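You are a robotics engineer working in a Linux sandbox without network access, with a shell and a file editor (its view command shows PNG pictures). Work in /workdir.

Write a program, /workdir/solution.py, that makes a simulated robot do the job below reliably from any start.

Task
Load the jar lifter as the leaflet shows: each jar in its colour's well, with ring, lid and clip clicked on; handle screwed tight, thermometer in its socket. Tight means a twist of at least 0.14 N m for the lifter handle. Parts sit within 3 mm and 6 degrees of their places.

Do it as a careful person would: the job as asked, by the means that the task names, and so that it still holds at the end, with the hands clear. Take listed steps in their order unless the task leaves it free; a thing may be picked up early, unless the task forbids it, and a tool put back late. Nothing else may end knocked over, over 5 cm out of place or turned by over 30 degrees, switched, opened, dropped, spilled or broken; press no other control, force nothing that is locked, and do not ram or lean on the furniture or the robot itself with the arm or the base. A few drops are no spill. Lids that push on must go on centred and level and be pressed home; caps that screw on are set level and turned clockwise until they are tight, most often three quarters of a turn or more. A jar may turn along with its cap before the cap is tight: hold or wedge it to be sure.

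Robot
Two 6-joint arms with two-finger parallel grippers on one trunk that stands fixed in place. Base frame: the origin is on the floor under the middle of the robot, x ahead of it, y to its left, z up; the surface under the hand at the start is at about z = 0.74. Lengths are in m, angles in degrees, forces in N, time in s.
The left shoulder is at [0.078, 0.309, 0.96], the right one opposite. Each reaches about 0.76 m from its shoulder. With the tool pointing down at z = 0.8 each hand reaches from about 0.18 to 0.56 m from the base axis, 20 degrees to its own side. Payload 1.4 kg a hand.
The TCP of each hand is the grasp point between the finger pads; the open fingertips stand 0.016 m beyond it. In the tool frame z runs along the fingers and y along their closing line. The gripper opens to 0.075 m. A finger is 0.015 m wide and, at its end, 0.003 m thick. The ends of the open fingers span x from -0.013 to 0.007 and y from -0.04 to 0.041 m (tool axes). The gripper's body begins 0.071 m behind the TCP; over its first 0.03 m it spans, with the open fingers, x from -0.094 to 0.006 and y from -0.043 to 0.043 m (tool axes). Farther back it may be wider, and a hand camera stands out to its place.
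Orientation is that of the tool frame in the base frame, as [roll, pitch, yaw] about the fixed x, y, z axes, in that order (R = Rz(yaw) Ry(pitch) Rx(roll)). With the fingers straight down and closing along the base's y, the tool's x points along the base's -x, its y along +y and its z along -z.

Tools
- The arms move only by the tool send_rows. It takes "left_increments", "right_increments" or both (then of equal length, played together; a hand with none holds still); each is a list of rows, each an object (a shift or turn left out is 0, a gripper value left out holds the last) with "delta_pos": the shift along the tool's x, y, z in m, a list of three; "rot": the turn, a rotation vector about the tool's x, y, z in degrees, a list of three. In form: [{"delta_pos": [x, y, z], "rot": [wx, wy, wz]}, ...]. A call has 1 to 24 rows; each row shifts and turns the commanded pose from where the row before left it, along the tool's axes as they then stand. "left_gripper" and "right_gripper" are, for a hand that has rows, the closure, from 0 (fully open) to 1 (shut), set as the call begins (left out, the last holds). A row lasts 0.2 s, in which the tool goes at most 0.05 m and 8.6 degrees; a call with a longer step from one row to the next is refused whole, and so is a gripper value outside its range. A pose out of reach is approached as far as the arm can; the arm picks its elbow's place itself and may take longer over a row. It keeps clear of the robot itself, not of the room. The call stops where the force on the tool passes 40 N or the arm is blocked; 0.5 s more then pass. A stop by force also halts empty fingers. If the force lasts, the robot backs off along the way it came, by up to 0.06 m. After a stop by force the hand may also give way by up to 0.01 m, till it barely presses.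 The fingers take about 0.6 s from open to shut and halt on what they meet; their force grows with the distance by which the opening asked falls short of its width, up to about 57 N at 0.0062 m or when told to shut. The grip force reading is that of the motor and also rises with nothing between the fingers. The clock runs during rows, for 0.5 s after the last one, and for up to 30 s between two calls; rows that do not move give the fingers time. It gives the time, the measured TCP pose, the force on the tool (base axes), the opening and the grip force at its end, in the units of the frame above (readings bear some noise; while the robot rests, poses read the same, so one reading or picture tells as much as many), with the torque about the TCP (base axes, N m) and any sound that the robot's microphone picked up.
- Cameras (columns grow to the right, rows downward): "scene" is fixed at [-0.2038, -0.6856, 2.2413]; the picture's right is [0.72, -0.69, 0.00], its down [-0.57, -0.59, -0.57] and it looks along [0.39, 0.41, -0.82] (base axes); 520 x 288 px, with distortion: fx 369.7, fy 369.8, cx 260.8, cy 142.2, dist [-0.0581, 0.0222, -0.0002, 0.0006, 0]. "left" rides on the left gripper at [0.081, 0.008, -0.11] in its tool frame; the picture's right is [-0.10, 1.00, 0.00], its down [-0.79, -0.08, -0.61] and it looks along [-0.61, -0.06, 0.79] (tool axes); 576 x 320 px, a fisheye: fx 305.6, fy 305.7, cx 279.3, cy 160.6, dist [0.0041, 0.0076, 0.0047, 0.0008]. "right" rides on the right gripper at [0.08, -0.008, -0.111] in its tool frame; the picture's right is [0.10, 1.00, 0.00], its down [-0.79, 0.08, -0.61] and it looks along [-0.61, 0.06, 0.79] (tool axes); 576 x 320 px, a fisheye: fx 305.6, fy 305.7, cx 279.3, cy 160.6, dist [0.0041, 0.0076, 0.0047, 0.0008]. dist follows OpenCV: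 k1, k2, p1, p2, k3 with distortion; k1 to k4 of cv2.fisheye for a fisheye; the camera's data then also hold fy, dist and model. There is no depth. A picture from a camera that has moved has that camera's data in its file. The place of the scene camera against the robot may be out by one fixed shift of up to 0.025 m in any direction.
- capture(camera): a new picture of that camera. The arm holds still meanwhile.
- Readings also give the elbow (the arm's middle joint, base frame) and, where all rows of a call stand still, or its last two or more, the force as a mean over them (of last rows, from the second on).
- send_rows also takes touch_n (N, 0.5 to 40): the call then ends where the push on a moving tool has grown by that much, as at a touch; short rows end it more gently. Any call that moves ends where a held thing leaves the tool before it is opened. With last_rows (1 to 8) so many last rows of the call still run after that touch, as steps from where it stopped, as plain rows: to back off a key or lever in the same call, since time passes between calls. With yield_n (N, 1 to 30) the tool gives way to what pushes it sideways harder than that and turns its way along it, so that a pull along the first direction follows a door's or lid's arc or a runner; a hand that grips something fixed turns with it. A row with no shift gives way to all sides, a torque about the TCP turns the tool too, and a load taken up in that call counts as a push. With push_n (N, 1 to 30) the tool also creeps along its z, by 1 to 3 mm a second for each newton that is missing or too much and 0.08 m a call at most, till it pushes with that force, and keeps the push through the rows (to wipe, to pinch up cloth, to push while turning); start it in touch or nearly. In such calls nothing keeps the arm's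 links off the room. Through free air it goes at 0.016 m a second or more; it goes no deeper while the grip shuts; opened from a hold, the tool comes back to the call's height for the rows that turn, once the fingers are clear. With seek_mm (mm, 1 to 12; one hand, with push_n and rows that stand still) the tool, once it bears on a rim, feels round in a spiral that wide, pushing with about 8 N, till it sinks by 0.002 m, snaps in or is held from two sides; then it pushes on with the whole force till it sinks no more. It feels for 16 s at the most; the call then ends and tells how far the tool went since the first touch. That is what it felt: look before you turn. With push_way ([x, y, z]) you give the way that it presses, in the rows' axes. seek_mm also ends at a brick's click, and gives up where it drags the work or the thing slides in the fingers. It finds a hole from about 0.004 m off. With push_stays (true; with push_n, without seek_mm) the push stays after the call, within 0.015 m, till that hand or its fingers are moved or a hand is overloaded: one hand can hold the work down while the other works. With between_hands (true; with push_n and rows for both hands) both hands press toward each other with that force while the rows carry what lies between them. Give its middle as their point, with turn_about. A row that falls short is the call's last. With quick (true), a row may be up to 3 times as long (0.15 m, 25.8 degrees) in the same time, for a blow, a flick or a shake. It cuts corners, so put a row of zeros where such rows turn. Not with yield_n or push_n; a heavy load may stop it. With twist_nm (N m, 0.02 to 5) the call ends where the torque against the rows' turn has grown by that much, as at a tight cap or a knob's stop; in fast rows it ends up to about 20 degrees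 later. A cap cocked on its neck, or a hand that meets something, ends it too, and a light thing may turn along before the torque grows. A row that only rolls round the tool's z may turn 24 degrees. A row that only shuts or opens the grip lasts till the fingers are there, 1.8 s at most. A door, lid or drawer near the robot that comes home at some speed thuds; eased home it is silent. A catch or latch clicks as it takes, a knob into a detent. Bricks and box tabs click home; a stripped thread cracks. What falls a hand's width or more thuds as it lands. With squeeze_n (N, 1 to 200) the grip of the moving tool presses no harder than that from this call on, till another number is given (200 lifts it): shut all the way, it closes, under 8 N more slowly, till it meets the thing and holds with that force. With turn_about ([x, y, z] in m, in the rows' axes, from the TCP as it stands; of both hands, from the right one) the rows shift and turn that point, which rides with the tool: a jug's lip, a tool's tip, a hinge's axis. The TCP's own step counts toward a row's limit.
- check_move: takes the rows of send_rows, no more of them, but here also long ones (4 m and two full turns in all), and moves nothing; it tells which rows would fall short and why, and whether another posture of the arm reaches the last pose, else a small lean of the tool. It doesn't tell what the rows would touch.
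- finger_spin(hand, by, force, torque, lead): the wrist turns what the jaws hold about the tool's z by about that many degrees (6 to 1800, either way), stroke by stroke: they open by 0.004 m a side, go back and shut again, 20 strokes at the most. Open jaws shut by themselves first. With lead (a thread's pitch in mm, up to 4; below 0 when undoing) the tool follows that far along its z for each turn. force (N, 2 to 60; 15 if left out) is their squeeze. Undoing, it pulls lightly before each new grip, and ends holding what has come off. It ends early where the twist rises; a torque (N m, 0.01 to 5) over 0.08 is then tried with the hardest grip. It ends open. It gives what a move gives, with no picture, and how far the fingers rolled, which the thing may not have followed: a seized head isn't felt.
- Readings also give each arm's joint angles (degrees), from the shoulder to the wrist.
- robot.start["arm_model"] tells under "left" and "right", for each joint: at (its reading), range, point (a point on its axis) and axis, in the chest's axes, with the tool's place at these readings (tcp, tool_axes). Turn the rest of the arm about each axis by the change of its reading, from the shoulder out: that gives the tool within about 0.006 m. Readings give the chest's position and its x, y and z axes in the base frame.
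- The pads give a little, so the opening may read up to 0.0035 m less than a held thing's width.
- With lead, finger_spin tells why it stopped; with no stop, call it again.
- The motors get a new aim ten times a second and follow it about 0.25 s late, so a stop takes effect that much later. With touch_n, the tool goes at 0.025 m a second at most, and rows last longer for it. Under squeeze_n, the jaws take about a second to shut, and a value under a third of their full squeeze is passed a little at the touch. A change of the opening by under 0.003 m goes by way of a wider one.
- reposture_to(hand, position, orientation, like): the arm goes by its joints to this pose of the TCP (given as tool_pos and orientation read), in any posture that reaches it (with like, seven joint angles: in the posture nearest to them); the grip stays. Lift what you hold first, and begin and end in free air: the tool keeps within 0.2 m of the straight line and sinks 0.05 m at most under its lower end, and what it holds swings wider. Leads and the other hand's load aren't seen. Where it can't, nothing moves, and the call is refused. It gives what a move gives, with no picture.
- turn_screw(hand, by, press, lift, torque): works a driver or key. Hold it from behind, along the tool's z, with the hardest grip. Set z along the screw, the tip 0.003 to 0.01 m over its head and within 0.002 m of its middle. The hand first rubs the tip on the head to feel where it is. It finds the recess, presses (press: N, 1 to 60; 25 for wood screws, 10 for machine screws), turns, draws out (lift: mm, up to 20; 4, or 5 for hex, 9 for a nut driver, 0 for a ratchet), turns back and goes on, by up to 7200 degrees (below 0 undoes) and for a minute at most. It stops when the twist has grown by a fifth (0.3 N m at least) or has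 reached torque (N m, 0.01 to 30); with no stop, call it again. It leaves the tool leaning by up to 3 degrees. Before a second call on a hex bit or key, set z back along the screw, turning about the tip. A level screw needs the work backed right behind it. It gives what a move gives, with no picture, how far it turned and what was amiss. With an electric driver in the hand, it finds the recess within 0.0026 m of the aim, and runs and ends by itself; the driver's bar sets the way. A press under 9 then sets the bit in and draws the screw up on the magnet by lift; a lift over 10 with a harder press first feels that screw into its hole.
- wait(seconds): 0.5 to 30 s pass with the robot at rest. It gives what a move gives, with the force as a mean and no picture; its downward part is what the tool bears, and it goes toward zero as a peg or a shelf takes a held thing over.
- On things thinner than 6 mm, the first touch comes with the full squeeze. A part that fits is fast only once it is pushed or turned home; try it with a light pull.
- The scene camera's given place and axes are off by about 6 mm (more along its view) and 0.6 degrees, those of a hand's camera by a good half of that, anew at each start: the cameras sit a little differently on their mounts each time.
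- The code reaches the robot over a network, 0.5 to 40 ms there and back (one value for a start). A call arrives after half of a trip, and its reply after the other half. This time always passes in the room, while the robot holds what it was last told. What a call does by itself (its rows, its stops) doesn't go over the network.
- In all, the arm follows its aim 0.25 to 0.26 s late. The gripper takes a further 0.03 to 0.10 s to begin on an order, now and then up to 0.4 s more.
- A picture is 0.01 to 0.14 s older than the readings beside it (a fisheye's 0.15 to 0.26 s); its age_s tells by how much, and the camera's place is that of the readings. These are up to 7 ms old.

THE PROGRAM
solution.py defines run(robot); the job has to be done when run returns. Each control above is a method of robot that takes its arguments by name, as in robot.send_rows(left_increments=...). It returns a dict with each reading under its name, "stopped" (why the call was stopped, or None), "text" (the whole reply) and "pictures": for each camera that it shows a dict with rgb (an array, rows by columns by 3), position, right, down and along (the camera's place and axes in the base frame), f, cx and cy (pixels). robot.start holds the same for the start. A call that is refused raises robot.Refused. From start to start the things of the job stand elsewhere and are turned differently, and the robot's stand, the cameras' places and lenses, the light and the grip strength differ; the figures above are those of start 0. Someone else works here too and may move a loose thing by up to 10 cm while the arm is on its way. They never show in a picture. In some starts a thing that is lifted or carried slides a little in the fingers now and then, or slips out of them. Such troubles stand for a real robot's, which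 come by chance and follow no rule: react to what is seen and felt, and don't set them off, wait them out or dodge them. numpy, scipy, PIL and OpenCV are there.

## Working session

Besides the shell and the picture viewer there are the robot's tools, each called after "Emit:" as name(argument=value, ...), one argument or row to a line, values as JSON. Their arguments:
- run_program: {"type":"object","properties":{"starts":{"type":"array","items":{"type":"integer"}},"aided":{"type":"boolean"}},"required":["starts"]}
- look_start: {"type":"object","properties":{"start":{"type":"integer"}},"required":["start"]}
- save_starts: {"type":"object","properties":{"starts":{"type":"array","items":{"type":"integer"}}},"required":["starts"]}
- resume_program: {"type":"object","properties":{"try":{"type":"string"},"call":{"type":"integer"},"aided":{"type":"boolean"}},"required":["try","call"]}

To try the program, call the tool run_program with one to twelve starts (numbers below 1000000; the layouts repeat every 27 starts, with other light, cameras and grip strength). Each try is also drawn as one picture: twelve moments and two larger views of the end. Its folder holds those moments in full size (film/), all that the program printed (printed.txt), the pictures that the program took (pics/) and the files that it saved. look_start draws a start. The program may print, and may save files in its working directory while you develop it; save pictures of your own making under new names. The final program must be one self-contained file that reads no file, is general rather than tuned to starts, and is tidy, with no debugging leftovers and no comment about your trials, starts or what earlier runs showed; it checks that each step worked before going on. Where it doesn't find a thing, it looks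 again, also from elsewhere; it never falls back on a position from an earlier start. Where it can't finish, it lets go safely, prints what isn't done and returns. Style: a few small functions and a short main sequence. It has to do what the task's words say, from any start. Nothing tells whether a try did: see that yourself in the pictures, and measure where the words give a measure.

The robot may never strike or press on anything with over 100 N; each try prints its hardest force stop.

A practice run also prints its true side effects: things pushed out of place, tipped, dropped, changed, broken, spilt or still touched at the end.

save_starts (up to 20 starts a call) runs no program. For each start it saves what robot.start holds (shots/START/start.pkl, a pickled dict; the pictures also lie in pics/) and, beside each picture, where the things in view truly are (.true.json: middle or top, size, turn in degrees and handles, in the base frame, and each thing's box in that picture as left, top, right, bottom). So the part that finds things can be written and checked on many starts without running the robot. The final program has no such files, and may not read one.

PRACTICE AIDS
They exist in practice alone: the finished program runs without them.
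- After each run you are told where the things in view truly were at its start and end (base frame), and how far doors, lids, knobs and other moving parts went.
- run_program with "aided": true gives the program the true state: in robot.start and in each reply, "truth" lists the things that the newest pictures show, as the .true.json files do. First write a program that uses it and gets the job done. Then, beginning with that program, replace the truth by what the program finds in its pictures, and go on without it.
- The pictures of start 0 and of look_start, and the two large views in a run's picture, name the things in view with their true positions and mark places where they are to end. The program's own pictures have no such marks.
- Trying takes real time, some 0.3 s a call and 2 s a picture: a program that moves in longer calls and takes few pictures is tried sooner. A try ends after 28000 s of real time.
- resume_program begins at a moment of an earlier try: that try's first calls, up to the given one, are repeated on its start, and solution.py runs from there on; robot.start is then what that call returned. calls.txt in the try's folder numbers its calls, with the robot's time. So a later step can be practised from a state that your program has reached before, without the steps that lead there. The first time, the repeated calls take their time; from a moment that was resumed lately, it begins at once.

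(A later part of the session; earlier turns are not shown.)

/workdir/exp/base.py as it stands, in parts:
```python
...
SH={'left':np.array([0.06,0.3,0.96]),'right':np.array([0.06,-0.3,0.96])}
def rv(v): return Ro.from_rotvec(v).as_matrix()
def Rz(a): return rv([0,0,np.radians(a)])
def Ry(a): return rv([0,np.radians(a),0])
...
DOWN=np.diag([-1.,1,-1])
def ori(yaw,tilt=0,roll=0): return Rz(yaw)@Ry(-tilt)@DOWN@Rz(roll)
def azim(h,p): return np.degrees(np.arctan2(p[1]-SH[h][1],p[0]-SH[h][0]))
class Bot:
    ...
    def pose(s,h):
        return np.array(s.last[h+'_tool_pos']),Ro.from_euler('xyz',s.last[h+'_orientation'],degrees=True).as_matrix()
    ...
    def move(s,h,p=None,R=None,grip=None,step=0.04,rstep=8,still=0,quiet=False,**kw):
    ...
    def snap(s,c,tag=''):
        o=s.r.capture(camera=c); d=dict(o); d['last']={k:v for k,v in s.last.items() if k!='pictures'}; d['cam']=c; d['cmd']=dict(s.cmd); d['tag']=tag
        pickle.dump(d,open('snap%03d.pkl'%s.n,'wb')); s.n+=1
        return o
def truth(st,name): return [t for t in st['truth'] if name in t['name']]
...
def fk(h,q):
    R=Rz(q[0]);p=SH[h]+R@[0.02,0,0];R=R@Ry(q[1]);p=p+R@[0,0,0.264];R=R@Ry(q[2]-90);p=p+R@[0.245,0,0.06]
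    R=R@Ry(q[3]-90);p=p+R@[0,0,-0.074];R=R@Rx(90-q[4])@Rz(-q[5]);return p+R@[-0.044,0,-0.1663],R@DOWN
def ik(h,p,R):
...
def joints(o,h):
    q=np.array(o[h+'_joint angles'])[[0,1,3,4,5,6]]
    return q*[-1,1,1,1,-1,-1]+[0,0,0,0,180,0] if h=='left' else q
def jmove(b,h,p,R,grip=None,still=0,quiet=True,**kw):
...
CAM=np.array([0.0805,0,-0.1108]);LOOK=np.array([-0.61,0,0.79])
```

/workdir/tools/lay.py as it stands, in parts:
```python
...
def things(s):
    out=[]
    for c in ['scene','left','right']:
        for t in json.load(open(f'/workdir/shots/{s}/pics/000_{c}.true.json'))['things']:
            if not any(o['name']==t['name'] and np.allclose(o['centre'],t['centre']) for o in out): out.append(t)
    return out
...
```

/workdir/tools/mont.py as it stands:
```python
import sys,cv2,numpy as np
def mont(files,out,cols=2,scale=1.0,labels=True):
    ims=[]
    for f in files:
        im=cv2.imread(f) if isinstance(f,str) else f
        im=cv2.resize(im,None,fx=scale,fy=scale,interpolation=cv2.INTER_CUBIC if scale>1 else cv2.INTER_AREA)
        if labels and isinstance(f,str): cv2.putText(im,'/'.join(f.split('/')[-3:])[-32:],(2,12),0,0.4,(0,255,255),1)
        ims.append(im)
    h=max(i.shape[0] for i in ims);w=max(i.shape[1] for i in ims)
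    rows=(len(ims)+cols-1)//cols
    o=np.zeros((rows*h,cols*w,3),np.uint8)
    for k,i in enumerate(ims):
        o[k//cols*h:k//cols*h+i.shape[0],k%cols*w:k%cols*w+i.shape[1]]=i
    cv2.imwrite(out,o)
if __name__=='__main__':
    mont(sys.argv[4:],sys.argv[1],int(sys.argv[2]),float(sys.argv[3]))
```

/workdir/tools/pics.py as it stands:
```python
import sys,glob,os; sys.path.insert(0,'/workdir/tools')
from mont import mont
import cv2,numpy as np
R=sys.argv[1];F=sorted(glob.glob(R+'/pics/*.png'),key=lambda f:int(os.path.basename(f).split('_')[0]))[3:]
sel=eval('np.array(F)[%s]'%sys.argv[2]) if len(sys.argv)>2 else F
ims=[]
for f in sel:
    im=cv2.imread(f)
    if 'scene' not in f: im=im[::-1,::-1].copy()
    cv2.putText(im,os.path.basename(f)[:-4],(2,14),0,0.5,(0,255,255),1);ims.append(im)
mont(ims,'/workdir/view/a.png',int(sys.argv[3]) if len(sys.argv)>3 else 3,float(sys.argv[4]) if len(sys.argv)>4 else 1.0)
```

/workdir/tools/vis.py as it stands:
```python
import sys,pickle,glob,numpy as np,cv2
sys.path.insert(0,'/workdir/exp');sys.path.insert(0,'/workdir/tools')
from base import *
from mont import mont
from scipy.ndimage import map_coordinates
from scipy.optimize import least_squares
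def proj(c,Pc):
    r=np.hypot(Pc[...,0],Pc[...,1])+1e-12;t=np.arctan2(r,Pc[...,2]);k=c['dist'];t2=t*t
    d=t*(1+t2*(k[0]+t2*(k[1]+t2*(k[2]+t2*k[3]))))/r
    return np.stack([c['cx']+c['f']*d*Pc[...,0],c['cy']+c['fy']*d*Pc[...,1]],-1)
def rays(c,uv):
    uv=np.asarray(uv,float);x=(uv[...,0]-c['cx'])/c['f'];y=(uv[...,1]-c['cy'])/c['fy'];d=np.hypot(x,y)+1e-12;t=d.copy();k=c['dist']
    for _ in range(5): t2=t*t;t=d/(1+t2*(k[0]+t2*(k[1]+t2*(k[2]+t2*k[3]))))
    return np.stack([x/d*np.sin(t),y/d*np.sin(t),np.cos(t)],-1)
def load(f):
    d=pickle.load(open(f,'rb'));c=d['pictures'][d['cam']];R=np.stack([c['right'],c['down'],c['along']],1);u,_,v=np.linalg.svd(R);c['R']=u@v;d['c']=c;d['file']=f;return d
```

View /workdir/view/a.png

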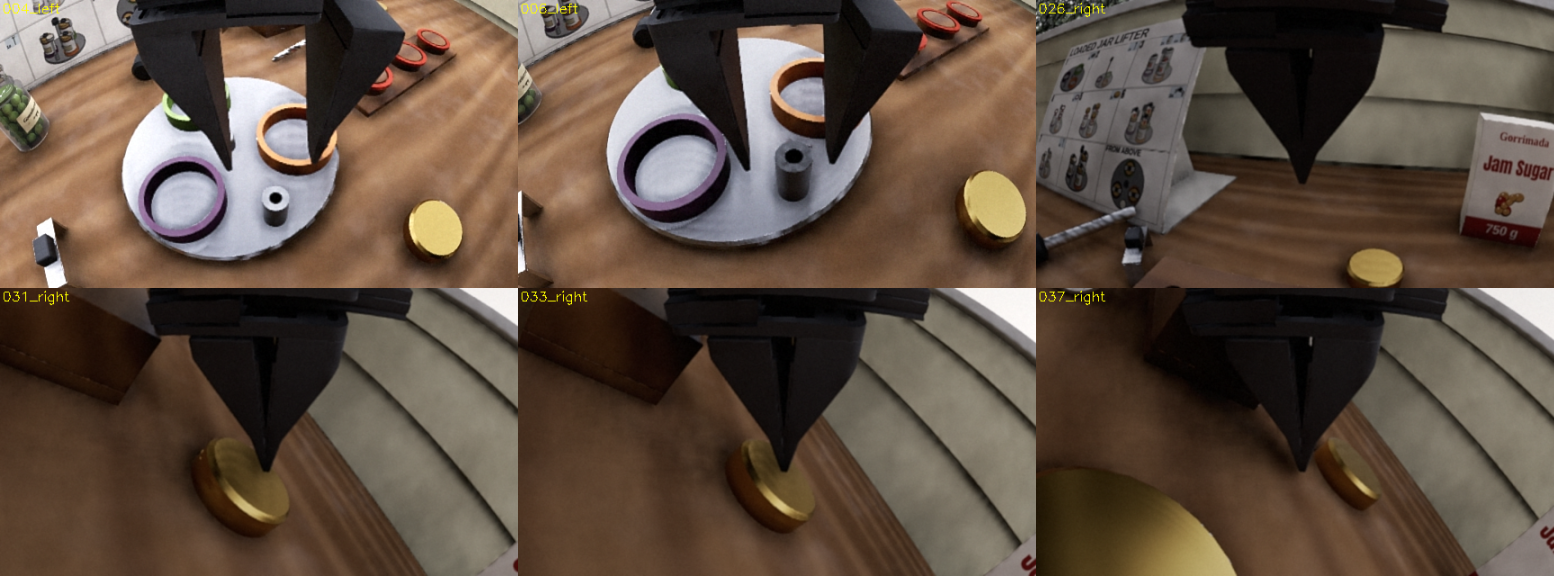

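```bash
cd /workdir
cat > tools/fing.py <<'E'
from vis import *
ims=[]
for h in SH:
    C=[]
    for s in range(40):
        d=pickle.load(open(f'shots/{s}/start.pkl','rb'));c=d['pictures'][h];R=Ro.from_euler('xyz',d[h+'_orientation'],degrees=True).as_matrix()
        C.append((c,R.T@np.stack([c['right'],c['down'],c['along']],1),R.T@(c['position']-d[h+'_tool_pos'])))
    mR=Ro.from_matrix([x[1] for x in C]).mean().as_matrix();mp=np.mean([x[2] for x in C],0);print(h,mR,mp)
    y=0.0375 if h=='right' else -0.0375
    X,Z=np.meshgrid(np.arange(-0.1,0.02,0.00025),np.arange(-0.1,0.025,0.00025))
    uv=proj(c,(np.stack([X,X*0+y,Z],-1)-mp)@mR).astype('f4')
    for k in (5,6):
        im=cv2.remap((255*(C[k][0]['rgb'][...,::-1]/255)**0.5).astype('u1'),uv[...,0],uv[...,1],cv2.INTER_CUBIC)
        for i in range(0,520,40): im[i:i+1,::4]=(0,255,255) if i!=400 else (0,0,255);im[::4,i:i+1]=(0,255,255) if i!=400 else (0,0,255)
        ims.append(im)
mont(ims,'view/a.png',4,0.9)
E
python3 tools/fing.py
```

```text
left [[-0.0977 -0.7871 -0.6091]
 [ 0.9952 -0.0773 -0.0598]
 [ 0.     -0.612   0.7908]] [ 0.0803  0.0079 -0.1111]
right [[ 0.0972 -0.7871 -0.6091]
 [ 0.9953  0.0768  0.0595]
 [-0.     -0.612   0.7908]] [ 0.0803 -0.0078 -0.1105]
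```

View /workdir/view/a.png

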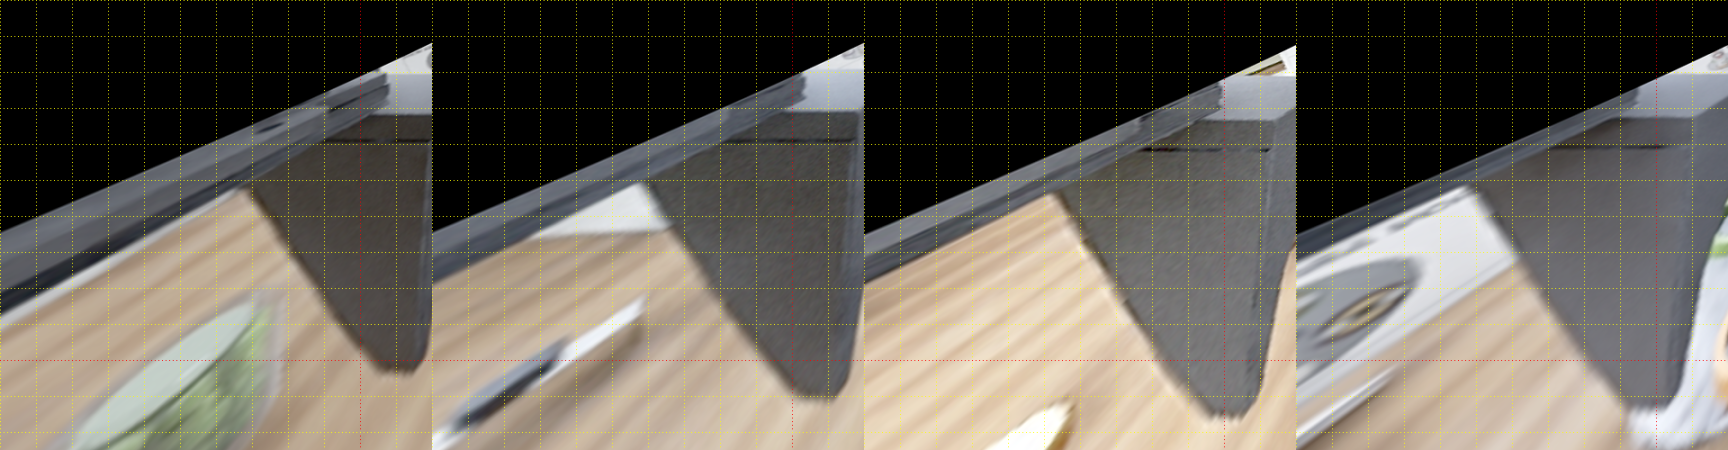

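```bash
cd /workdir; cat > tools/fing2.py <<'E'
from vis import *
MR={'left':np.array([[-0.0975,-0.7871,-0.6091],[0.9952,-0.0771,-0.0597],[0,-0.612,0.7908]]),'right':np.array([[0.0975,-0.7871,-0.6091],[0.9952,0.0771,0.0597],[0,-0.612,0.7908]])}
MP={'left':np.array([0.0803,0.0079,-0.1108]),'right':np.array([0.0803,-0.0079,-0.1108])}
ims=[];out=[]
for h in SH:
    for s in range(40):
        d=pickle.load(open(f'shots/{s}/start.pkl','rb'));c=d['pictures'][h];im=c['rgb'].astype('f4');T=[]
        for sg in (-1,1):
            u,v=np.round(proj(c,(np.array([-0.006,sg*0.0375,0.012])-MP[h])@MR[h])).astype(int)
            P=cv2.resize(im[v-25:v+75,u-25:u+25],None,fx=8,fy=8,interpolation=cv2.INTER_CUBIC);P=cv2.GaussianBlur(P,(0,0),4)
            top=P[:80].reshape(-1,3)
            R=P[...,0];fg=np.percentile(R[300:],10);bg=np.median(R[:250]);m=(R<(fg+bg)/2).astype('u1');n,l=cv2.connectedComponents(m);k=np.bincount(l[-1][l[-1]>0]).argmax();m=l==k
            wood=(P[...,0]>1.35*P[...,2])&(P[...,0]<1.7*P[...,1])&(P[...,0]>1.15*P[...,1])
            if wood[cv2.dilate(m.astype('u1'),np.ones((25,25)))==0].mean()<0.995: continue
            y0=np.where(m.any(1))[0][0];ys=np.arange(y0+60,790);xs=np.array([np.where(m[y])[0][0 if sg>0 else -1] for y in ys]);a=np.polyfit(ys,xs,1)
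            f=lambda y:rays(c,[u-25+(np.polyval(a,y)+.5)/8-.5,v-25+(y+.5)/8-.5])@MR[h].T
            T.append((f(y0),f(y0+600)))
            if len(ims)<8: Q=np.clip(P[...,::-1],0,255).astype('u1').copy();cv2.line(Q,(int(np.polyval(a,y0)),y0),(int(np.polyval(a,799)),799),(0,255,0));ims.append(Q[:500])
        if len(T)==2:
            r=[]
            for j in (0,1):
                a,b=T[0][j],T[1][j];a=a/np.hypot(a[0],a[2]);b=b/np.hypot(b[0],b[2]);t=0.075/(b[1]-a[1]);r+=list(MP[h]+(a+b)/2*t)
            out.append(r);print(h,s,np.round(np.array(r)*1000,1))
out=np.array(out)*1000;print(len(out),out.mean(0),out.std(0))
mont(ims,'view/a.png',8,0.5)
E
python3 tools/fing2.py | tail -12
```

```text
left 10 [  6.8   0.9  15.7 -17.1   0.8 -11.9]
left 11 [ -1.7  -1.4  22.1 -27.3  -1.3  -7.1]
left 13 [  8.3   0.1  13.3 -15.4   0.3 -13.7]
left 14 [  1.7  -2.5  13.2 -23.4  -2.5 -13.4]
left 19 [  4.7  -1.   19.6 -19.3  -1.   -9.6]
left 31 [  5.7   1.7  16.6 -18.8   1.9 -10.9]
left 35 [  1.1  -0.6  25.5 -23.6  -0.6  -5.2]
left 38 [ -1.6  -0.7  23.2 -28.   -0.4  -5.5]
8 [  3.097   -0.4287  18.655  -21.6231  -0.3584  -9.6783] [3.5553 1.2395 4.3648 4.3865 1.2569 3.1714]
```

View /workdir/view/a.png

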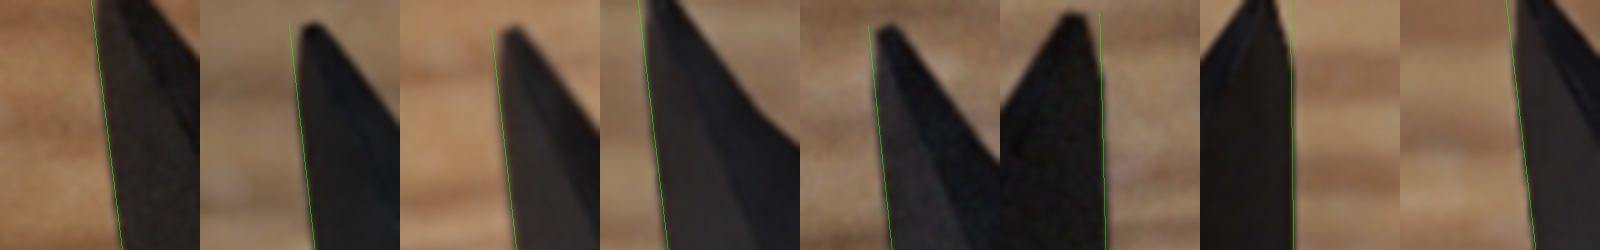

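```bash
cd /workdir; cat > exp/e5.py <<'E'
def run(robot):
    b=Bot(robot);LOG=[]
    for h,s in (('right',-1),('left',1)):
        q0=ik(h,[0.5,0.25*s,0.87],ori(-10*s,15))
        def mq(q,tag='',**kw):
            b.move(h,*fk(h,q),quiet=True,**kw); LOG.append((h,tag,b.last['time'],q-q0,joints(b.last,h)-q0,ik(h,*b.pose(h))-q0,b.last[h+'_force'],b.last[h+'_torque'],q0))
        jmove(b,h,*fk(h,q0))
        ramp=np.r_[np.arange(0,2.5,0.15),np.arange(2.5,-2.5,-0.15),np.arange(-2.5,1.5,0.15)]
        for m in ([1,1,0,-1,1,1],[0,0,1,0,0,0]):
            for d in ramp: mq(q0+d*np.array(m))
        jmove(b,h,[0.3,0.3*s,1],ori(0))
    pickle.dump(LOG,open('log.pkl','wb'))
E
cat exp/base.py exp/e5.py > solution.py
```

```text
(no output)
```

Emit:
run_program(
  starts=[14,3],
  aided=true,
)

```text
start 14: the program ran to its end; ended at 243 s after 316 calls; force stops 0; side effects: none; picture: runs/008_start14/film.png
truly, at the start (base frame, m): jar lifter middle [0.446, 0.011, 0.761], turned -92.0 degrees; bottled plum jar middle [0.595, 0.316, 0.781], turned -178.0 degrees; rubber ring middle [0.435, -0.169, 0.762], turned -90.0 degrees; bottling lid middle [0.719, -0.304, 0.747], turned -32.0 degrees; bottled apricot jar middle [0.303, 0.251, 0.781], turned -95.0 degrees; rubber ring middle [0.435, -0.255, 0.762], turned -90.0 degrees; bottling lid middle [0.275, -0.081, 0.747], turned 61.0 degrees; bottled gooseberry jar middle [0.623, 0.211, 0.781], turned -29.0 degrees; rubber ring middle [0.435, -0.341, 0.762], turned -90.0 degrees; bottling lid middle [0.57, -0.362, 0.747], turned -63.0 degrees; bottling thermometer middle [0.537, -0.169, 0.752], turned 0.0 degrees; spring clip middle [0.676, -0.083, 0.759], turned 33.0 degrees; spring clip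 middle [0.43, 0.189, 0.759], turned 0.0 degrees; spring clip middle [0.494, 0.436, 0.759], turned -180.0 degrees; lifter handle middle [0.669, 0.008, 0.758], turned -116.0 degrees; ring board middle [0.435, -0.255, 0.752], turned -90.0 degrees
truly, at the end (base frame, m): jar lifter middle [0.446, 0.011, 0.761], turned -92.0 degrees; bottled plum jar middle [0.595, 0.316, 0.781], turned -178.0 degrees; rubber ring middle [0.435, -0.169, 0.762], turned -90.0 degrees; bottling lid middle [0.719, -0.304, 0.747], turned -32.0 degrees; bottled apricot jar middle [0.303, 0.251, 0.781], turned -95.0 degrees; rubber ring middle [0.435, -0.255, 0.762], turned -90.0 degrees; bottling lid middle [0.275, -0.081, 0.747], turned 61.0 degrees; bottled gooseberry jar middle [0.623, 0.211, 0.781], turned -29.0 degrees; rubber ring middle [0.435, -0.341, 0.762], turned -90.0 degrees; bottling lid middle [0.57, -0.362, 0.747], turned -63.0 degrees; bottling thermometer middle [0.537, -0.169, 0.752], turned 0.0 degrees; spring clip middle [0.676, -0.083, 0.759], turned 33.0 degrees; spring clip middle [0.43, 0.189, 0.759], turned 0.0 degrees; spring clip middle [0.494, 0.436, 0.759], turned -180.0 degrees; lifter handle middle [0.669, 0.008, 0.758], turned -116.0 degrees; ring board middle [0.435, -0.255, 0.752], turned -90.0 degrees

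start 3: the program ran to its end; ended at 233 s after 316 calls; force stops 0; side effects: none; picture: runs/008_start3/film.png
truly, at the start (base frame, m): jar lifter middle [0.548, -0.045, 0.761], turned -92.0 degrees; bottled plum jar middle [0.366, 0.407, 0.781], turned -46.0 degrees; rubber ring middle [0.35, -0.184, 0.762], turned -92.0 degrees; bottling lid middle [0.373, -0.01, 0.747], turned -89.0 degrees; bottled apricot jar middle [0.338, 0.079, 0.781], turned -104.0 degrees; rubber ring middle [0.348, -0.27, 0.762], turned -92.0 degrees; bottling lid middle [0.448, -0.482, 0.747], turned -46.0 degrees; bottled gooseberry jar middle [0.573, 0.139, 0.781], turned -165.0 degrees; rubber ring middle [0.346, -0.356, 0.762], turned -92.0 degrees; bottling lid middle [0.628, -0.396, 0.747], turned 58.0 degrees; bottling thermometer middle [0.338, -0.508, 0.752], turned -86.0 degrees; spring clip middle [0.586, 0.212, 0.759], turned -5.0 degrees; spring clip middle [0.5, 0.272, 0.759], turned -161.0 degrees; spring clip middle [0.347, 0.21, 0.759], turned 3.0 degrees; lifter handle middle [0.662, -0.276, 0.752], turned 145.0 degrees; ring board middle [0.348, -0.27, 0.752], turned -92.0 degrees
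truly, at the end (base frame, m): jar lifter middle [0.548, -0.045, 0.761], turned -92.0 degrees; bottled plum jar middle [0.366, 0.407, 0.781], turned -46.0 degrees; rubber ring middle [0.35, -0.184, 0.762], turned -92.0 degrees; bottling lid middle [0.373, -0.01, 0.747], turned -89.0 degrees; bottled apricot jar middle [0.338, 0.079, 0.781], turned -104.0 degrees; rubber ring middle [0.348, -0.27, 0.762], turned -92.0 degrees; bottling lid middle [0.448, -0.482, 0.747], turned -46.0 degrees; bottled gooseberry jar middle [0.573, 0.139, 0.781], turned -165.0 degrees; rubber ring middle [0.346, -0.356, 0.762], turned -92.0 degrees; bottling lid middle [0.628, -0.396, 0.747], turned 58.0 degrees; bottling thermometer middle [0.338, -0.508, 0.752], turned -86.0 degrees; spring clip middle [0.586, 0.212, 0.759], turned -5.0 degrees; spring clip middle [0.5, 0.272, 0.759], turned -161.0 degrees; spring clip middle [0.347, 0.21, 0.759], turned 3.0 degrees; lifter handle middle [0.662, -0.276, 0.752], turned 145.0 degrees; ring board middle [0.348, -0.27, 0.752], turned -92.0 degrees
```

```bash
cd /workdir; python3 -c "import matplotlib" ; cat > tools/pl.py <<'E'
from vis import *
ims=[]
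for f in sorted(glob.glob('runs/008*/log.pkl')):
    L=pickle.load(open(f,'rb'))
    for h in SH:
        S=[l for l in L if l[0]==h];C=np.array([l[3] for l in S]);Q=np.array([l[4] for l in S]);Q2=np.array([l[5] for l in S]);n=len(S)//2
        print('noise',(Q-Q2).std(0),(Q-Q2).mean(0))
        for j in range(6):
            im=np.full((240,300,3),255,'u1');sl=slice(n,None) if j==2 else slice(0,n)
            for A,c in ((C,(0,0,0)),(Q,(0,0,255))):
                y=A[sl,j];cv2.polylines(im,[np.int32(np.c_[np.arange(len(y))*3.7,120-y*32])],False,c)
            cv2.putText(im,f[5:16]+h+' j%d'%(j+1),(2,230),0,0.5,(0,0,0));ims.append(im)
mont(ims,'view/a.png',6)
E
python3 tools/pl.py
```

```text
noise [0.0333 0.0471 0.0672 0.0593 0.0459 0.0413] [-0.0048  0.0019 -0.008   0.005  -0.002  -0.0115]
noise [0.0339 0.0425 0.0687 0.0656 0.0462 0.0446] [ 0.0006 -0.0074  0.005  -0.0068 -0.0007  0.0088]
noise [0.0325 0.0454 0.0731 0.065  0.0431 0.0385] [-0.0045  0.0015 -0.0012 -0.0028  0.0005  0.0097]
noise [0.031  0.0501 0.0756 0.0657 0.041  0.0407] [ 0.0014 -0.0011 -0.0028 -0.0002  0.0051  0.0021]Traceback (most recent call last):
  File "<string>", line 1, in <module>
    import matplotlib
ModuleNotFoundError: No module named 'matplotlib'
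```

View /workdir/view/a.png

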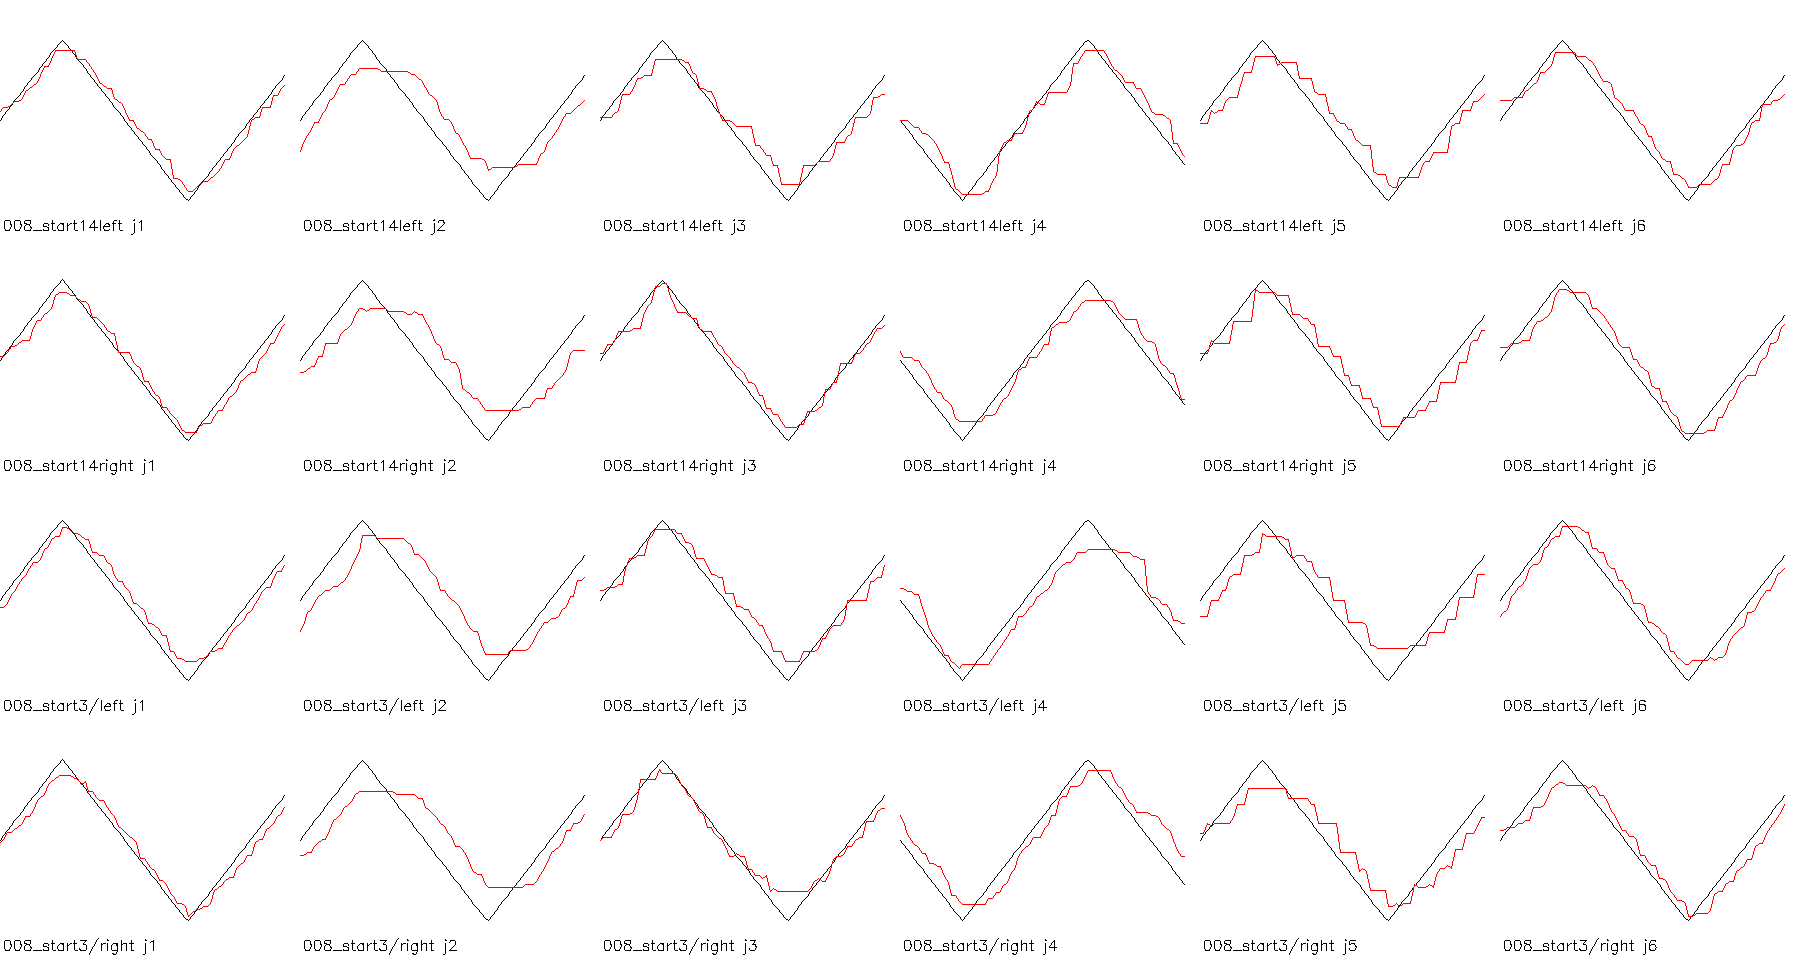

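```bash
cd /workdir
cat > exp/e6.py <<'E'
def run(robot):
    b=Bot(robot);rng=np.random.default_rng(int(robot.start['left_tool_pos'][0]*1e4));TH=list(robot.start['truth'])
    L=np.array(truth(robot.start,'jar lifter')[0]['centre'])
    def ok(h,p,R): q=ik(h,p,R);return q is not None and q[2]>22 and q[3]<86
    for h,s in (('left',1),('right',-1)): jmove(b,h,[0.2,0.5*s,1.0],ori(55*s))
    for h,s in (('left',1),('right',-1)):
        for p,R in [([0.2,0.33*s,1.0],ori(15*s,-3)),([0.42,0.40*s,1.02],ori(10*s,12)),([0.52,0.25*s,1.0],ori(-5*s,22)),([0.48,0.08*s,1.0],ori(-15*s,23)),([0.28,0.13*s,1.0],ori(-25*s,-3))]:
            if not ok(h,p,R): print('no',p);continue
            jmove(b,h,p,R,grip=1,still=2); b.snap(h,'survey')
        n=0
        while n<7:
            R=Rz(azim(h,L))@rv(np.radians([rng.uniform(-20,20),rng.uniform(-30,20),0]))@DOWN@Rz(rng.uniform(-100,100))
            p=L-R@Ry(rng.uniform(8,16))@LOOK*rng.uniform(0.2,0.32)-R@CAM
            if p[2]<0.87 or not ok(h,p,R): continue
            jmove(b,h,p,R,grip=0,still=2); b.snap(h,'lifter'); n+=1
        for t in sorted(TH,key=lambda t:azim(h,t['centre'])):
            c=np.array(t['centre']);nm=t['name']
            if c[1]*s<0 or nm in('jar lifter','ring board'): continue
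            for k in range(2 if 'jar' in nm or 'handle' in nm or 'therm' in nm else 1):
                for _ in range(300):
                    R=ori(azim(h,c)+rng.uniform(-60,60),rng.uniform(-15,45));p=np.r_[c[:2],0.865 if 'jar' in nm else 0.82]-R[:,2]*rng.uniform(0,0.03)
                    if ok(h,p,R) and ok(h,p-R[:,2]*0.06,R) and (p+R@CAM)[2]>0.87:
                        jmove(b,h,p-R[:,2]*0.06,R);jmove(b,h,p,R,still=2);b.snap(h,(nm,t['centre']));jmove(b,h,p-R[:,2]*0.06,R);break
        jmove(b,h,[0.3,0.3*s,1.0],ori(0));jmove(b,h,[0.2,0.5*s,1.0],ori(55*s))
E
cat exp/base.py exp/e6.py > solution.py
```

```text
(no output)
```

Emit:
run_program(
  starts=[1,6,8,11,15,24],
  aided=true,
)

```text
start 1: the program ran to its end; ended at 143 s after 130 calls; force stops 0; side effects: none; picture: runs/009_start1/film.png
truly, at the start (base frame, m): jar lifter middle [0.556, -0.007, 0.761], turned -89.0 degrees; bottled plum jar middle [0.508, 0.175, 0.781], turned -108.0 degrees; rubber ring middle [0.424, -0.17, 0.762], turned -89.0 degrees; bottling lid middle [0.215, -0.184, 0.747], turned 131.0 degrees; bottled apricot jar middle [0.395, 0.272, 0.781], turned 90.0 degrees; rubber ring middle [0.425, -0.256, 0.762], turned -89.0 degrees; bottling lid middle [0.34, -0.013, 0.747], turned -89.0 degrees; bottled gooseberry jar middle [0.51, 0.362, 0.781], turned 163.0 degrees; rubber ring middle [0.426, -0.342, 0.762], turned -89.0 degrees; bottling lid middle [0.611, -0.355, 0.747], turned -54.0 degrees; bottling thermometer middle [0.519, -0.181, 0.752], turned 33.0 degrees; spring clip middle [0.503, 0.263, 0.759], turned 14.0 degrees; spring clip middle [0.359, 0.105, 0.759], turned 137.0 degrees; spring clip middle [0.61, 0.221, 0.759], turned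 117.0 degrees; lifter handle middle [0.67, 0.145, 0.752], turned 165.0 degrees; ring board middle [0.425, -0.256, 0.752], turned -89.0 degrees
truly, at the end (base frame, m): jar lifter middle [0.556, -0.007, 0.761], turned -89.0 degrees; bottled plum jar middle [0.508, 0.175, 0.781], turned -108.0 degrees; rubber ring middle [0.424, -0.17, 0.762], turned -89.0 degrees; bottling lid middle [0.215, -0.184, 0.747], turned 131.0 degrees; bottled apricot jar middle [0.395, 0.272, 0.781], turned 90.0 degrees; rubber ring middle [0.425, -0.256, 0.762], turned -89.0 degrees; bottling lid middle [0.34, -0.013, 0.747], turned -89.0 degrees; bottled gooseberry jar middle [0.51, 0.362, 0.781], turned 163.0 degrees; rubber ring middle [0.426, -0.342, 0.762], turned -89.0 degrees; bottling lid middle [0.681, -0.397, 0.747], turned -54.0 degrees; bottling thermometer middle [0.519, -0.181, 0.752], turned 33.0 degrees; spring clip middle [0.503, 0.263, 0.759], turned 14.0 degrees; spring clip middle [0.359, 0.105, 0.759], turned 137.0 degrees; spring clip middle [0.61, 0.221, 0.759], turned 117.0 degrees; lifter handle middle [0.67, 0.145, 0.752], turned 165.0 degrees; ring board middle [0.425, -0.256, 0.752], turned -89.0 degrees

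start 6: the program ran to its end; ended at 145 s after 130 calls; force stops 0; side effects: none; picture: runs/009_start6/film.png
truly, at the start (base frame, m): jar lifter middle [0.423, -0.034, 0.761], turned -88.0 degrees; bottled plum jar middle [0.376, 0.125, 0.781], turned -36.0 degrees; rubber ring middle [0.427, -0.2, 0.762], turned -92.0 degrees; bottling lid middle [0.527, -0.198, 0.747], turned -107.0 degrees; bottled apricot jar middle [0.511, 0.147, 0.781], turned -52.0 degrees; rubber ring middle [0.424, -0.286, 0.762], turned -92.0 degrees; bottling lid middle [0.243, -0.318, 0.747], turned 72.0 degrees; bottled gooseberry jar middle [0.305, 0.263, 0.781], turned 20.0 degrees; rubber ring middle [0.421, -0.372, 0.762], turned -92.0 degrees; bottling lid middle [0.584, -0.356, 0.747], turned -51.0 degrees; bottling thermometer middle [0.274, -0.31, 0.752], turned -9.0 degrees; spring clip middle [0.598, 0.064, 0.759], turned -66.0 degrees; spring clip middle [0.556, 0.23, 0.759], turned -173.0 degrees; spring clip middle [0.617, 0.302, 0.759], turned 67.0 degrees; lifter handle middle [0.68, -0.192, 0.752], turned -1.0 degrees; ring board middle [0.424, -0.286, 0.752], turned -92.0 degrees
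truly, at the end (base frame, m): jar lifter middle [0.423, -0.034, 0.761], turned -88.0 degrees; rubber ring middle [0.427, -0.2, 0.762], turned -92.0 degrees; bottling lid middle [0.527, -0.198, 0.747], turned -107.0 degrees; bottled apricot jar middle [0.511, 0.147, 0.781], turned -52.0 degrees; rubber ring middle [0.424, -0.286, 0.762], turned -92.0 degrees; bottling lid middle [0.243, -0.318, 0.747], turned 72.0 degrees; rubber ring middle [0.421, -0.372, 0.762], turned -92.0 degrees; bottling lid middle [0.584, -0.356, 0.747], turned -51.0 degrees; bottling thermometer middle [0.274, -0.31, 0.752], turned -9.0 degrees; spring clip middle [0.598, 0.064, 0.759], turned -66.0 degrees; spring clip middle [0.556, 0.23, 0.759], turned -173.0 degrees; spring clip middle [0.617, 0.302, 0.759], turned 67.0 degrees; lifter handle middle [0.68, -0.192, 0.752], turned -1.0 degrees; ring board middle [0.424, -0.286, 0.752], turned -92.0 degrees

start 8: the program ran to its end; ended at 150 s after 130 calls; force stops 0; side effects: none; picture: runs/009_start8/film.png
truly, at the start (base frame, m): jar lifter middle [0.46, -0.1, 0.761], turned -90.0 degrees; bottled plum jar middle [0.412, 0.078, 0.781], turned 49.0 degrees; rubber ring middle [0.331, -0.295, 0.762], turned -94.0 degrees; bottling lid middle [0.656, -0.056, 0.747], turned -147.0 degrees; bottled apricot jar middle [0.509, 0.1, 0.781], turned 109.0 degrees; rubber ring middle [0.325, -0.38, 0.762], turned -94.0 degrees; bottling lid middle [0.493, -0.525, 0.747], turned -95.0 degrees; bottled gooseberry jar middle [0.474, 0.369, 0.781], turned 24.0 degrees; rubber ring middle [0.319, -0.466, 0.762], turned -94.0 degrees; bottling lid middle [0.533, -0.382, 0.747], turned -99.0 degrees; bottling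 thermometer middle [0.43, -0.365, 0.752], turned -113.0 degrees; spring clip middle [0.62, -0.176, 0.759], turned -38.0 degrees; spring clip middle [0.223, 0.103, 0.759], turned -92.0 degrees; spring clip middle [0.628, 0.153, 0.759], turned -154.0 degrees; lifter handle middle [0.637, 0.029, 0.759], turned 179.0 degrees; ring board middle [0.325, -0.38, 0.752], turned -94.0 degrees
truly, at the end (base frame, m): jar lifter middle [0.46, -0.1, 0.761], turned -90.0 degrees; bottled plum jar middle [0.412, 0.078, 0.781], turned 49.0 degrees; rubber ring middle [0.331, -0.295, 0.762], turned -94.0 degrees; bottling lid middle [0.656, -0.056, 0.747], turned -147.0 degrees; bottled apricot jar middle [0.509, 0.1, 0.781], turned 109.0 degrees; rubber ring middle [0.325, -0.38, 0.762], turned -94.0 degrees; bottling lid middle [0.493, -0.525, 0.747], turned -95.0 degrees; bottled gooseberry jar middle [0.474, 0.369, 0.781], turned 24.0 degrees; rubber ring middle [0.319, -0.466, 0.762], turned -94.0 degrees; bottling lid middle [0.533, -0.382, 0.747], turned -99.0 degrees; bottling thermometer middle [0.43, -0.365, 0.752], turned -113.0 degrees; spring clip middle [0.62, -0.176, 0.759], turned -38.0 degrees; spring clip middle [0.223, 0.103, 0.759], turned -92.0 degrees; spring clip middle [0.628, 0.153, 0.759], turned -154.0 degrees; lifter handle middle [0.637, 0.029, 0.759], turned 179.0 degrees; ring board middle [0.325, -0.38, 0.752], turned -94.0 degrees

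start 11: the program ran to its end; ended at 135 s after 122 calls; force stops 0; side effects: none; picture: runs/009_start11/film.png
truly, at the start (base frame, m): jar lifter middle [0.463, -0.008, 0.761], turned -90.0 degrees; bottled plum jar middle [0.52, 0.386, 0.781], turned 37.0 degrees; rubber ring middle [0.321, -0.178, 0.762], turned -80.0 degrees; bottling lid middle [0.574, -0.376, 0.747], turned 110.0 degrees; bottled apricot jar middle [0.503, 0.229, 0.781], turned -156.0 degrees; rubber ring middle [0.337, -0.263, 0.762], turned -80.0 degrees; bottling lid middle [0.663, -0.32, 0.747], turned -8.0 degrees; bottled gooseberry jar middle [0.613, 0.186, 0.781], turned -1.0 degrees; rubber ring middle [0.352, -0.347, 0.762], turned -80.0 degrees; bottling lid middle [0.486, -0.436, 0.747], turned 75.0 degrees; bottling thermometer middle [0.51, -0.226, 0.752], turned -136.0 degrees; spring clip middle [0.668, 0.113, 0.759], turned -41.0 degrees; spring clip middle [0.392, 0.151, 0.759], turned -29.0 degrees; spring clip middle [0.65, 0.298, 0.759], turned 7.0 degrees; lifter handle middle [0.656, -0.003, 0.752], turned 156.0 degrees; ring board middle [0.337, -0.263, 0.752], turned -80.0 degrees
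truly, at the end (base frame, m): jar lifter middle [0.463, -0.008, 0.761], turned -90.0 degrees; bottled plum jar middle [0.52, 0.386, 0.781], turned 37.0 degrees; rubber ring middle [0.321, -0.178, 0.762], turned -80.0 degrees; bottling lid middle [0.574, -0.376, 0.747], turned 110.0 degrees; bottled apricot jar middle [0.503, 0.229, 0.781], turned -156.0 degrees; rubber ring middle [0.337, -0.263, 0.762], turned -80.0 degrees; bottling lid middle [0.663, -0.32, 0.747], turned -8.0 degrees; bottled gooseberry jar middle [0.613, 0.186, 0.781], turned -1.0 degrees; rubber ring middle [0.352, -0.347, 0.762], turned -80.0 degrees; bottling lid middle [0.486, -0.436, 0.747], turned 75.0 degrees; bottling thermometer middle [0.51, -0.226, 0.752], turned -136.0 degrees; spring clip middle [0.668, 0.113, 0.759], turned -41.0 degrees; spring clip middle [0.392, 0.151, 0.759], turned -29.0 degrees; spring clip middle [0.65, 0.298, 0.759], turned 7.0 degrees; lifter handle middle [0.656, -0.003, 0.752], turned 156.0 degrees; ring board middle [0.337, -0.263, 0.752], turned -80.0 degrees

start 15: the program ran to its end; ended at 132 s after 118 calls; force stops 0; side effects: none; picture: runs/009_start15/film.png
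truly, at the start (base frame, m): jar lifter middle [0.46, 0.1, 0.761], turned -90.0 degrees; bottled plum jar middle [0.501, 0.289, 0.781], turned 142.0 degrees; rubber ring middle [0.435, -0.069, 0.762], turned -90.0 degrees; bottling lid middle [0.286, -0.128, 0.747], turned -71.0 degrees; bottled apricot jar middle [0.508, 0.553, 0.781], turned -100.0 degrees; rubber ring middle [0.435, -0.155, 0.762], turned -90.0 degrees; bottling lid middle [0.602, -0.238, 0.747], turned -92.0 degrees; bottled gooseberry jar middle [0.421, 0.421, 0.781], turned 89.0 degrees; rubber ring middle [0.435, -0.241, 0.762], turned -90.0 degrees; bottling lid middle [0.727, -0.124, 0.747], turned 67.0 degrees; bottling thermometer middle [0.651, 0.007, 0.752], turned -138.0 degrees; spring clip middle [0.605, 0.191, 0.759], turned 105.0 degrees; spring clip middle [0.302, 0.262, 0.759], turned 110.0 degrees; spring clip middle [0.556, 0.377, 0.759], turned 80.0 degrees; lifter handle middle [0.551, -0.041, 0.752], turned 119.0 degrees; ring board middle [0.435, -0.155, 0.752], turned -90.0 degrees
truly, at the end (base frame, m): jar lifter middle [0.46, 0.1, 0.761], turned -90.0 degrees; bottled plum jar middle [0.501, 0.289, 0.781], turned 142.0 degrees; rubber ring middle [0.435, -0.069, 0.762], turned -90.0 degrees; bottling lid middle [0.286, -0.128, 0.747], turned -71.0 degrees; bottled apricot jar middle [0.508, 0.553, 0.781], turned -100.0 degrees; rubber ring middle [0.435, -0.155, 0.762], turned -90.0 degrees; bottling lid middle [0.602, -0.238, 0.747], turned -92.0 degrees; bottled gooseberry jar middle [0.421, 0.421, 0.781], turned 89.0 degrees; rubber ring middle [0.435, -0.241, 0.762], turned -90.0 degrees; bottling lid middle [0.727, -0.124, 0.747], turned 67.0 degrees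; bottling thermometer middle [0.651, 0.007, 0.752], turned -138.0 degrees; spring clip middle [0.605, 0.191, 0.759], turned 105.0 degrees; spring clip middle [0.302, 0.262, 0.759], turned 110.0 degrees; spring clip middle [0.556, 0.377, 0.759], turned 80.0 degrees; lifter handle middle [0.551, -0.041, 0.752], turned 119.0 degrees

start 24: the program ran to its end; ended at 147 s after 130 calls; force stops 0; side effects: none; picture: runs/009_start24/film.png
truly, at the start (base frame, m): jar lifter middle [0.457, -0.011, 0.761], turned 93.0 degrees; bottled plum jar middle [0.306, 0.146, 0.781], turned -112.0 degrees; rubber ring middle [0.444, -0.223, 0.762], turned -88.0 degrees; bottling lid middle [0.458, -0.504, 0.747], turned 101.0 degrees; bottled apricot jar middle [0.429, 0.195, 0.781], turned 112.0 degrees; rubber ring middle [0.447, -0.309, 0.762], turned -88.0 degrees; bottling lid middle [0.269, -0.383, 0.747], turned 142.0 degrees; bottled gooseberry jar middle [0.571, 0.256, 0.781], turned -2.0 degrees; rubber ring middle [0.451, -0.395, 0.762], turned -88.0 degrees; bottling lid middle [0.577, -0.376, 0.747], turned -64.0 degrees; bottling thermometer middle [0.64, -0.14, 0.752], turned -143.0 degrees; spring clip middle [0.599, 0.126, 0.759], turned 165.0 degrees; spring clip middle [0.465, 0.403, 0.759], turned -107.0 degrees; spring clip middle [0.459, 0.307, 0.759], turned -26.0 degrees; lifter handle middle [0.711, -0.309, 0.752], turned -18.0 degrees; ring board middle [0.447, -0.309, 0.752], turned -88.0 degrees
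truly, at the end (base frame, m): jar lifter middle [0.457, -0.011, 0.761], turned 93.0 degrees; bottled plum jar middle [0.306, 0.146, 0.781], turned -112.0 degrees; rubber ring middle [0.444, -0.223, 0.762], turned -88.0 degrees; bottling lid middle [0.458, -0.504, 0.747], turned 101.0 degrees; bottled apricot jar middle [0.429, 0.195, 0.781], turned 112.0 degrees; rubber ring middle [0.447, -0.309, 0.762], turned -88.0 degrees; bottling lid middle [0.269, -0.383, 0.747], turned 142.0 degrees; bottled gooseberry jar middle [0.571, 0.256, 0.781], turned -2.0 degrees; rubber ring middle [0.451, -0.395, 0.762], turned -88.0 degrees; bottling lid middle [0.577, -0.376, 0.747], turned -64.0 degrees; bottling thermometer middle [0.64, -0.14, 0.752], turned -143.0 degrees; spring clip middle [0.599, 0.126, 0.759], turned 165.0 degrees; spring clip middle [0.465, 0.403, 0.759], turned -107.0 degrees; spring clip middle [0.459, 0.307, 0.759], turned -26.0 degrees; lifter handle middle [0.711, -0.309, 0.752], turned -18.0 degrees; ring board middle [0.447, -0.309, 0.752], turned -88.0 degrees
```

```bash
cd /workdir; cat > tools/crops.py <<'E'
from vis import *
D=[load(f) for f in sorted(glob.glob('runs/009_*/snap*.pkl'))];ims=[]
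for nm,n in (('plum',6),('apri',6),('goose',6),('clip',6),('lid',3),('rubber',3)):
    S=[d for d in D if not isinstance(d['tag'],str) and nm in d['tag'][0]]
    for d in S[::len(S)//n][:n]:
        c=d['c'];u=proj(c,(np.array(d['tag'][1])-c['position'])@c['R']);w=180 if nm in('plum','apri','goose') else 130
        ims.append(cv2.resize(cv2.getRectSubPix(c['rgb'],(w,w),tuple(np.clip(u,w/2,[576-w/2,320-w/2])))[::-1,::-1,::-1],(320,320),interpolation=cv2.INTER_CUBIC))
mont(ims,'view/a.png',6)
E
python3 tools/crops.py
```

```text
(no output)
```

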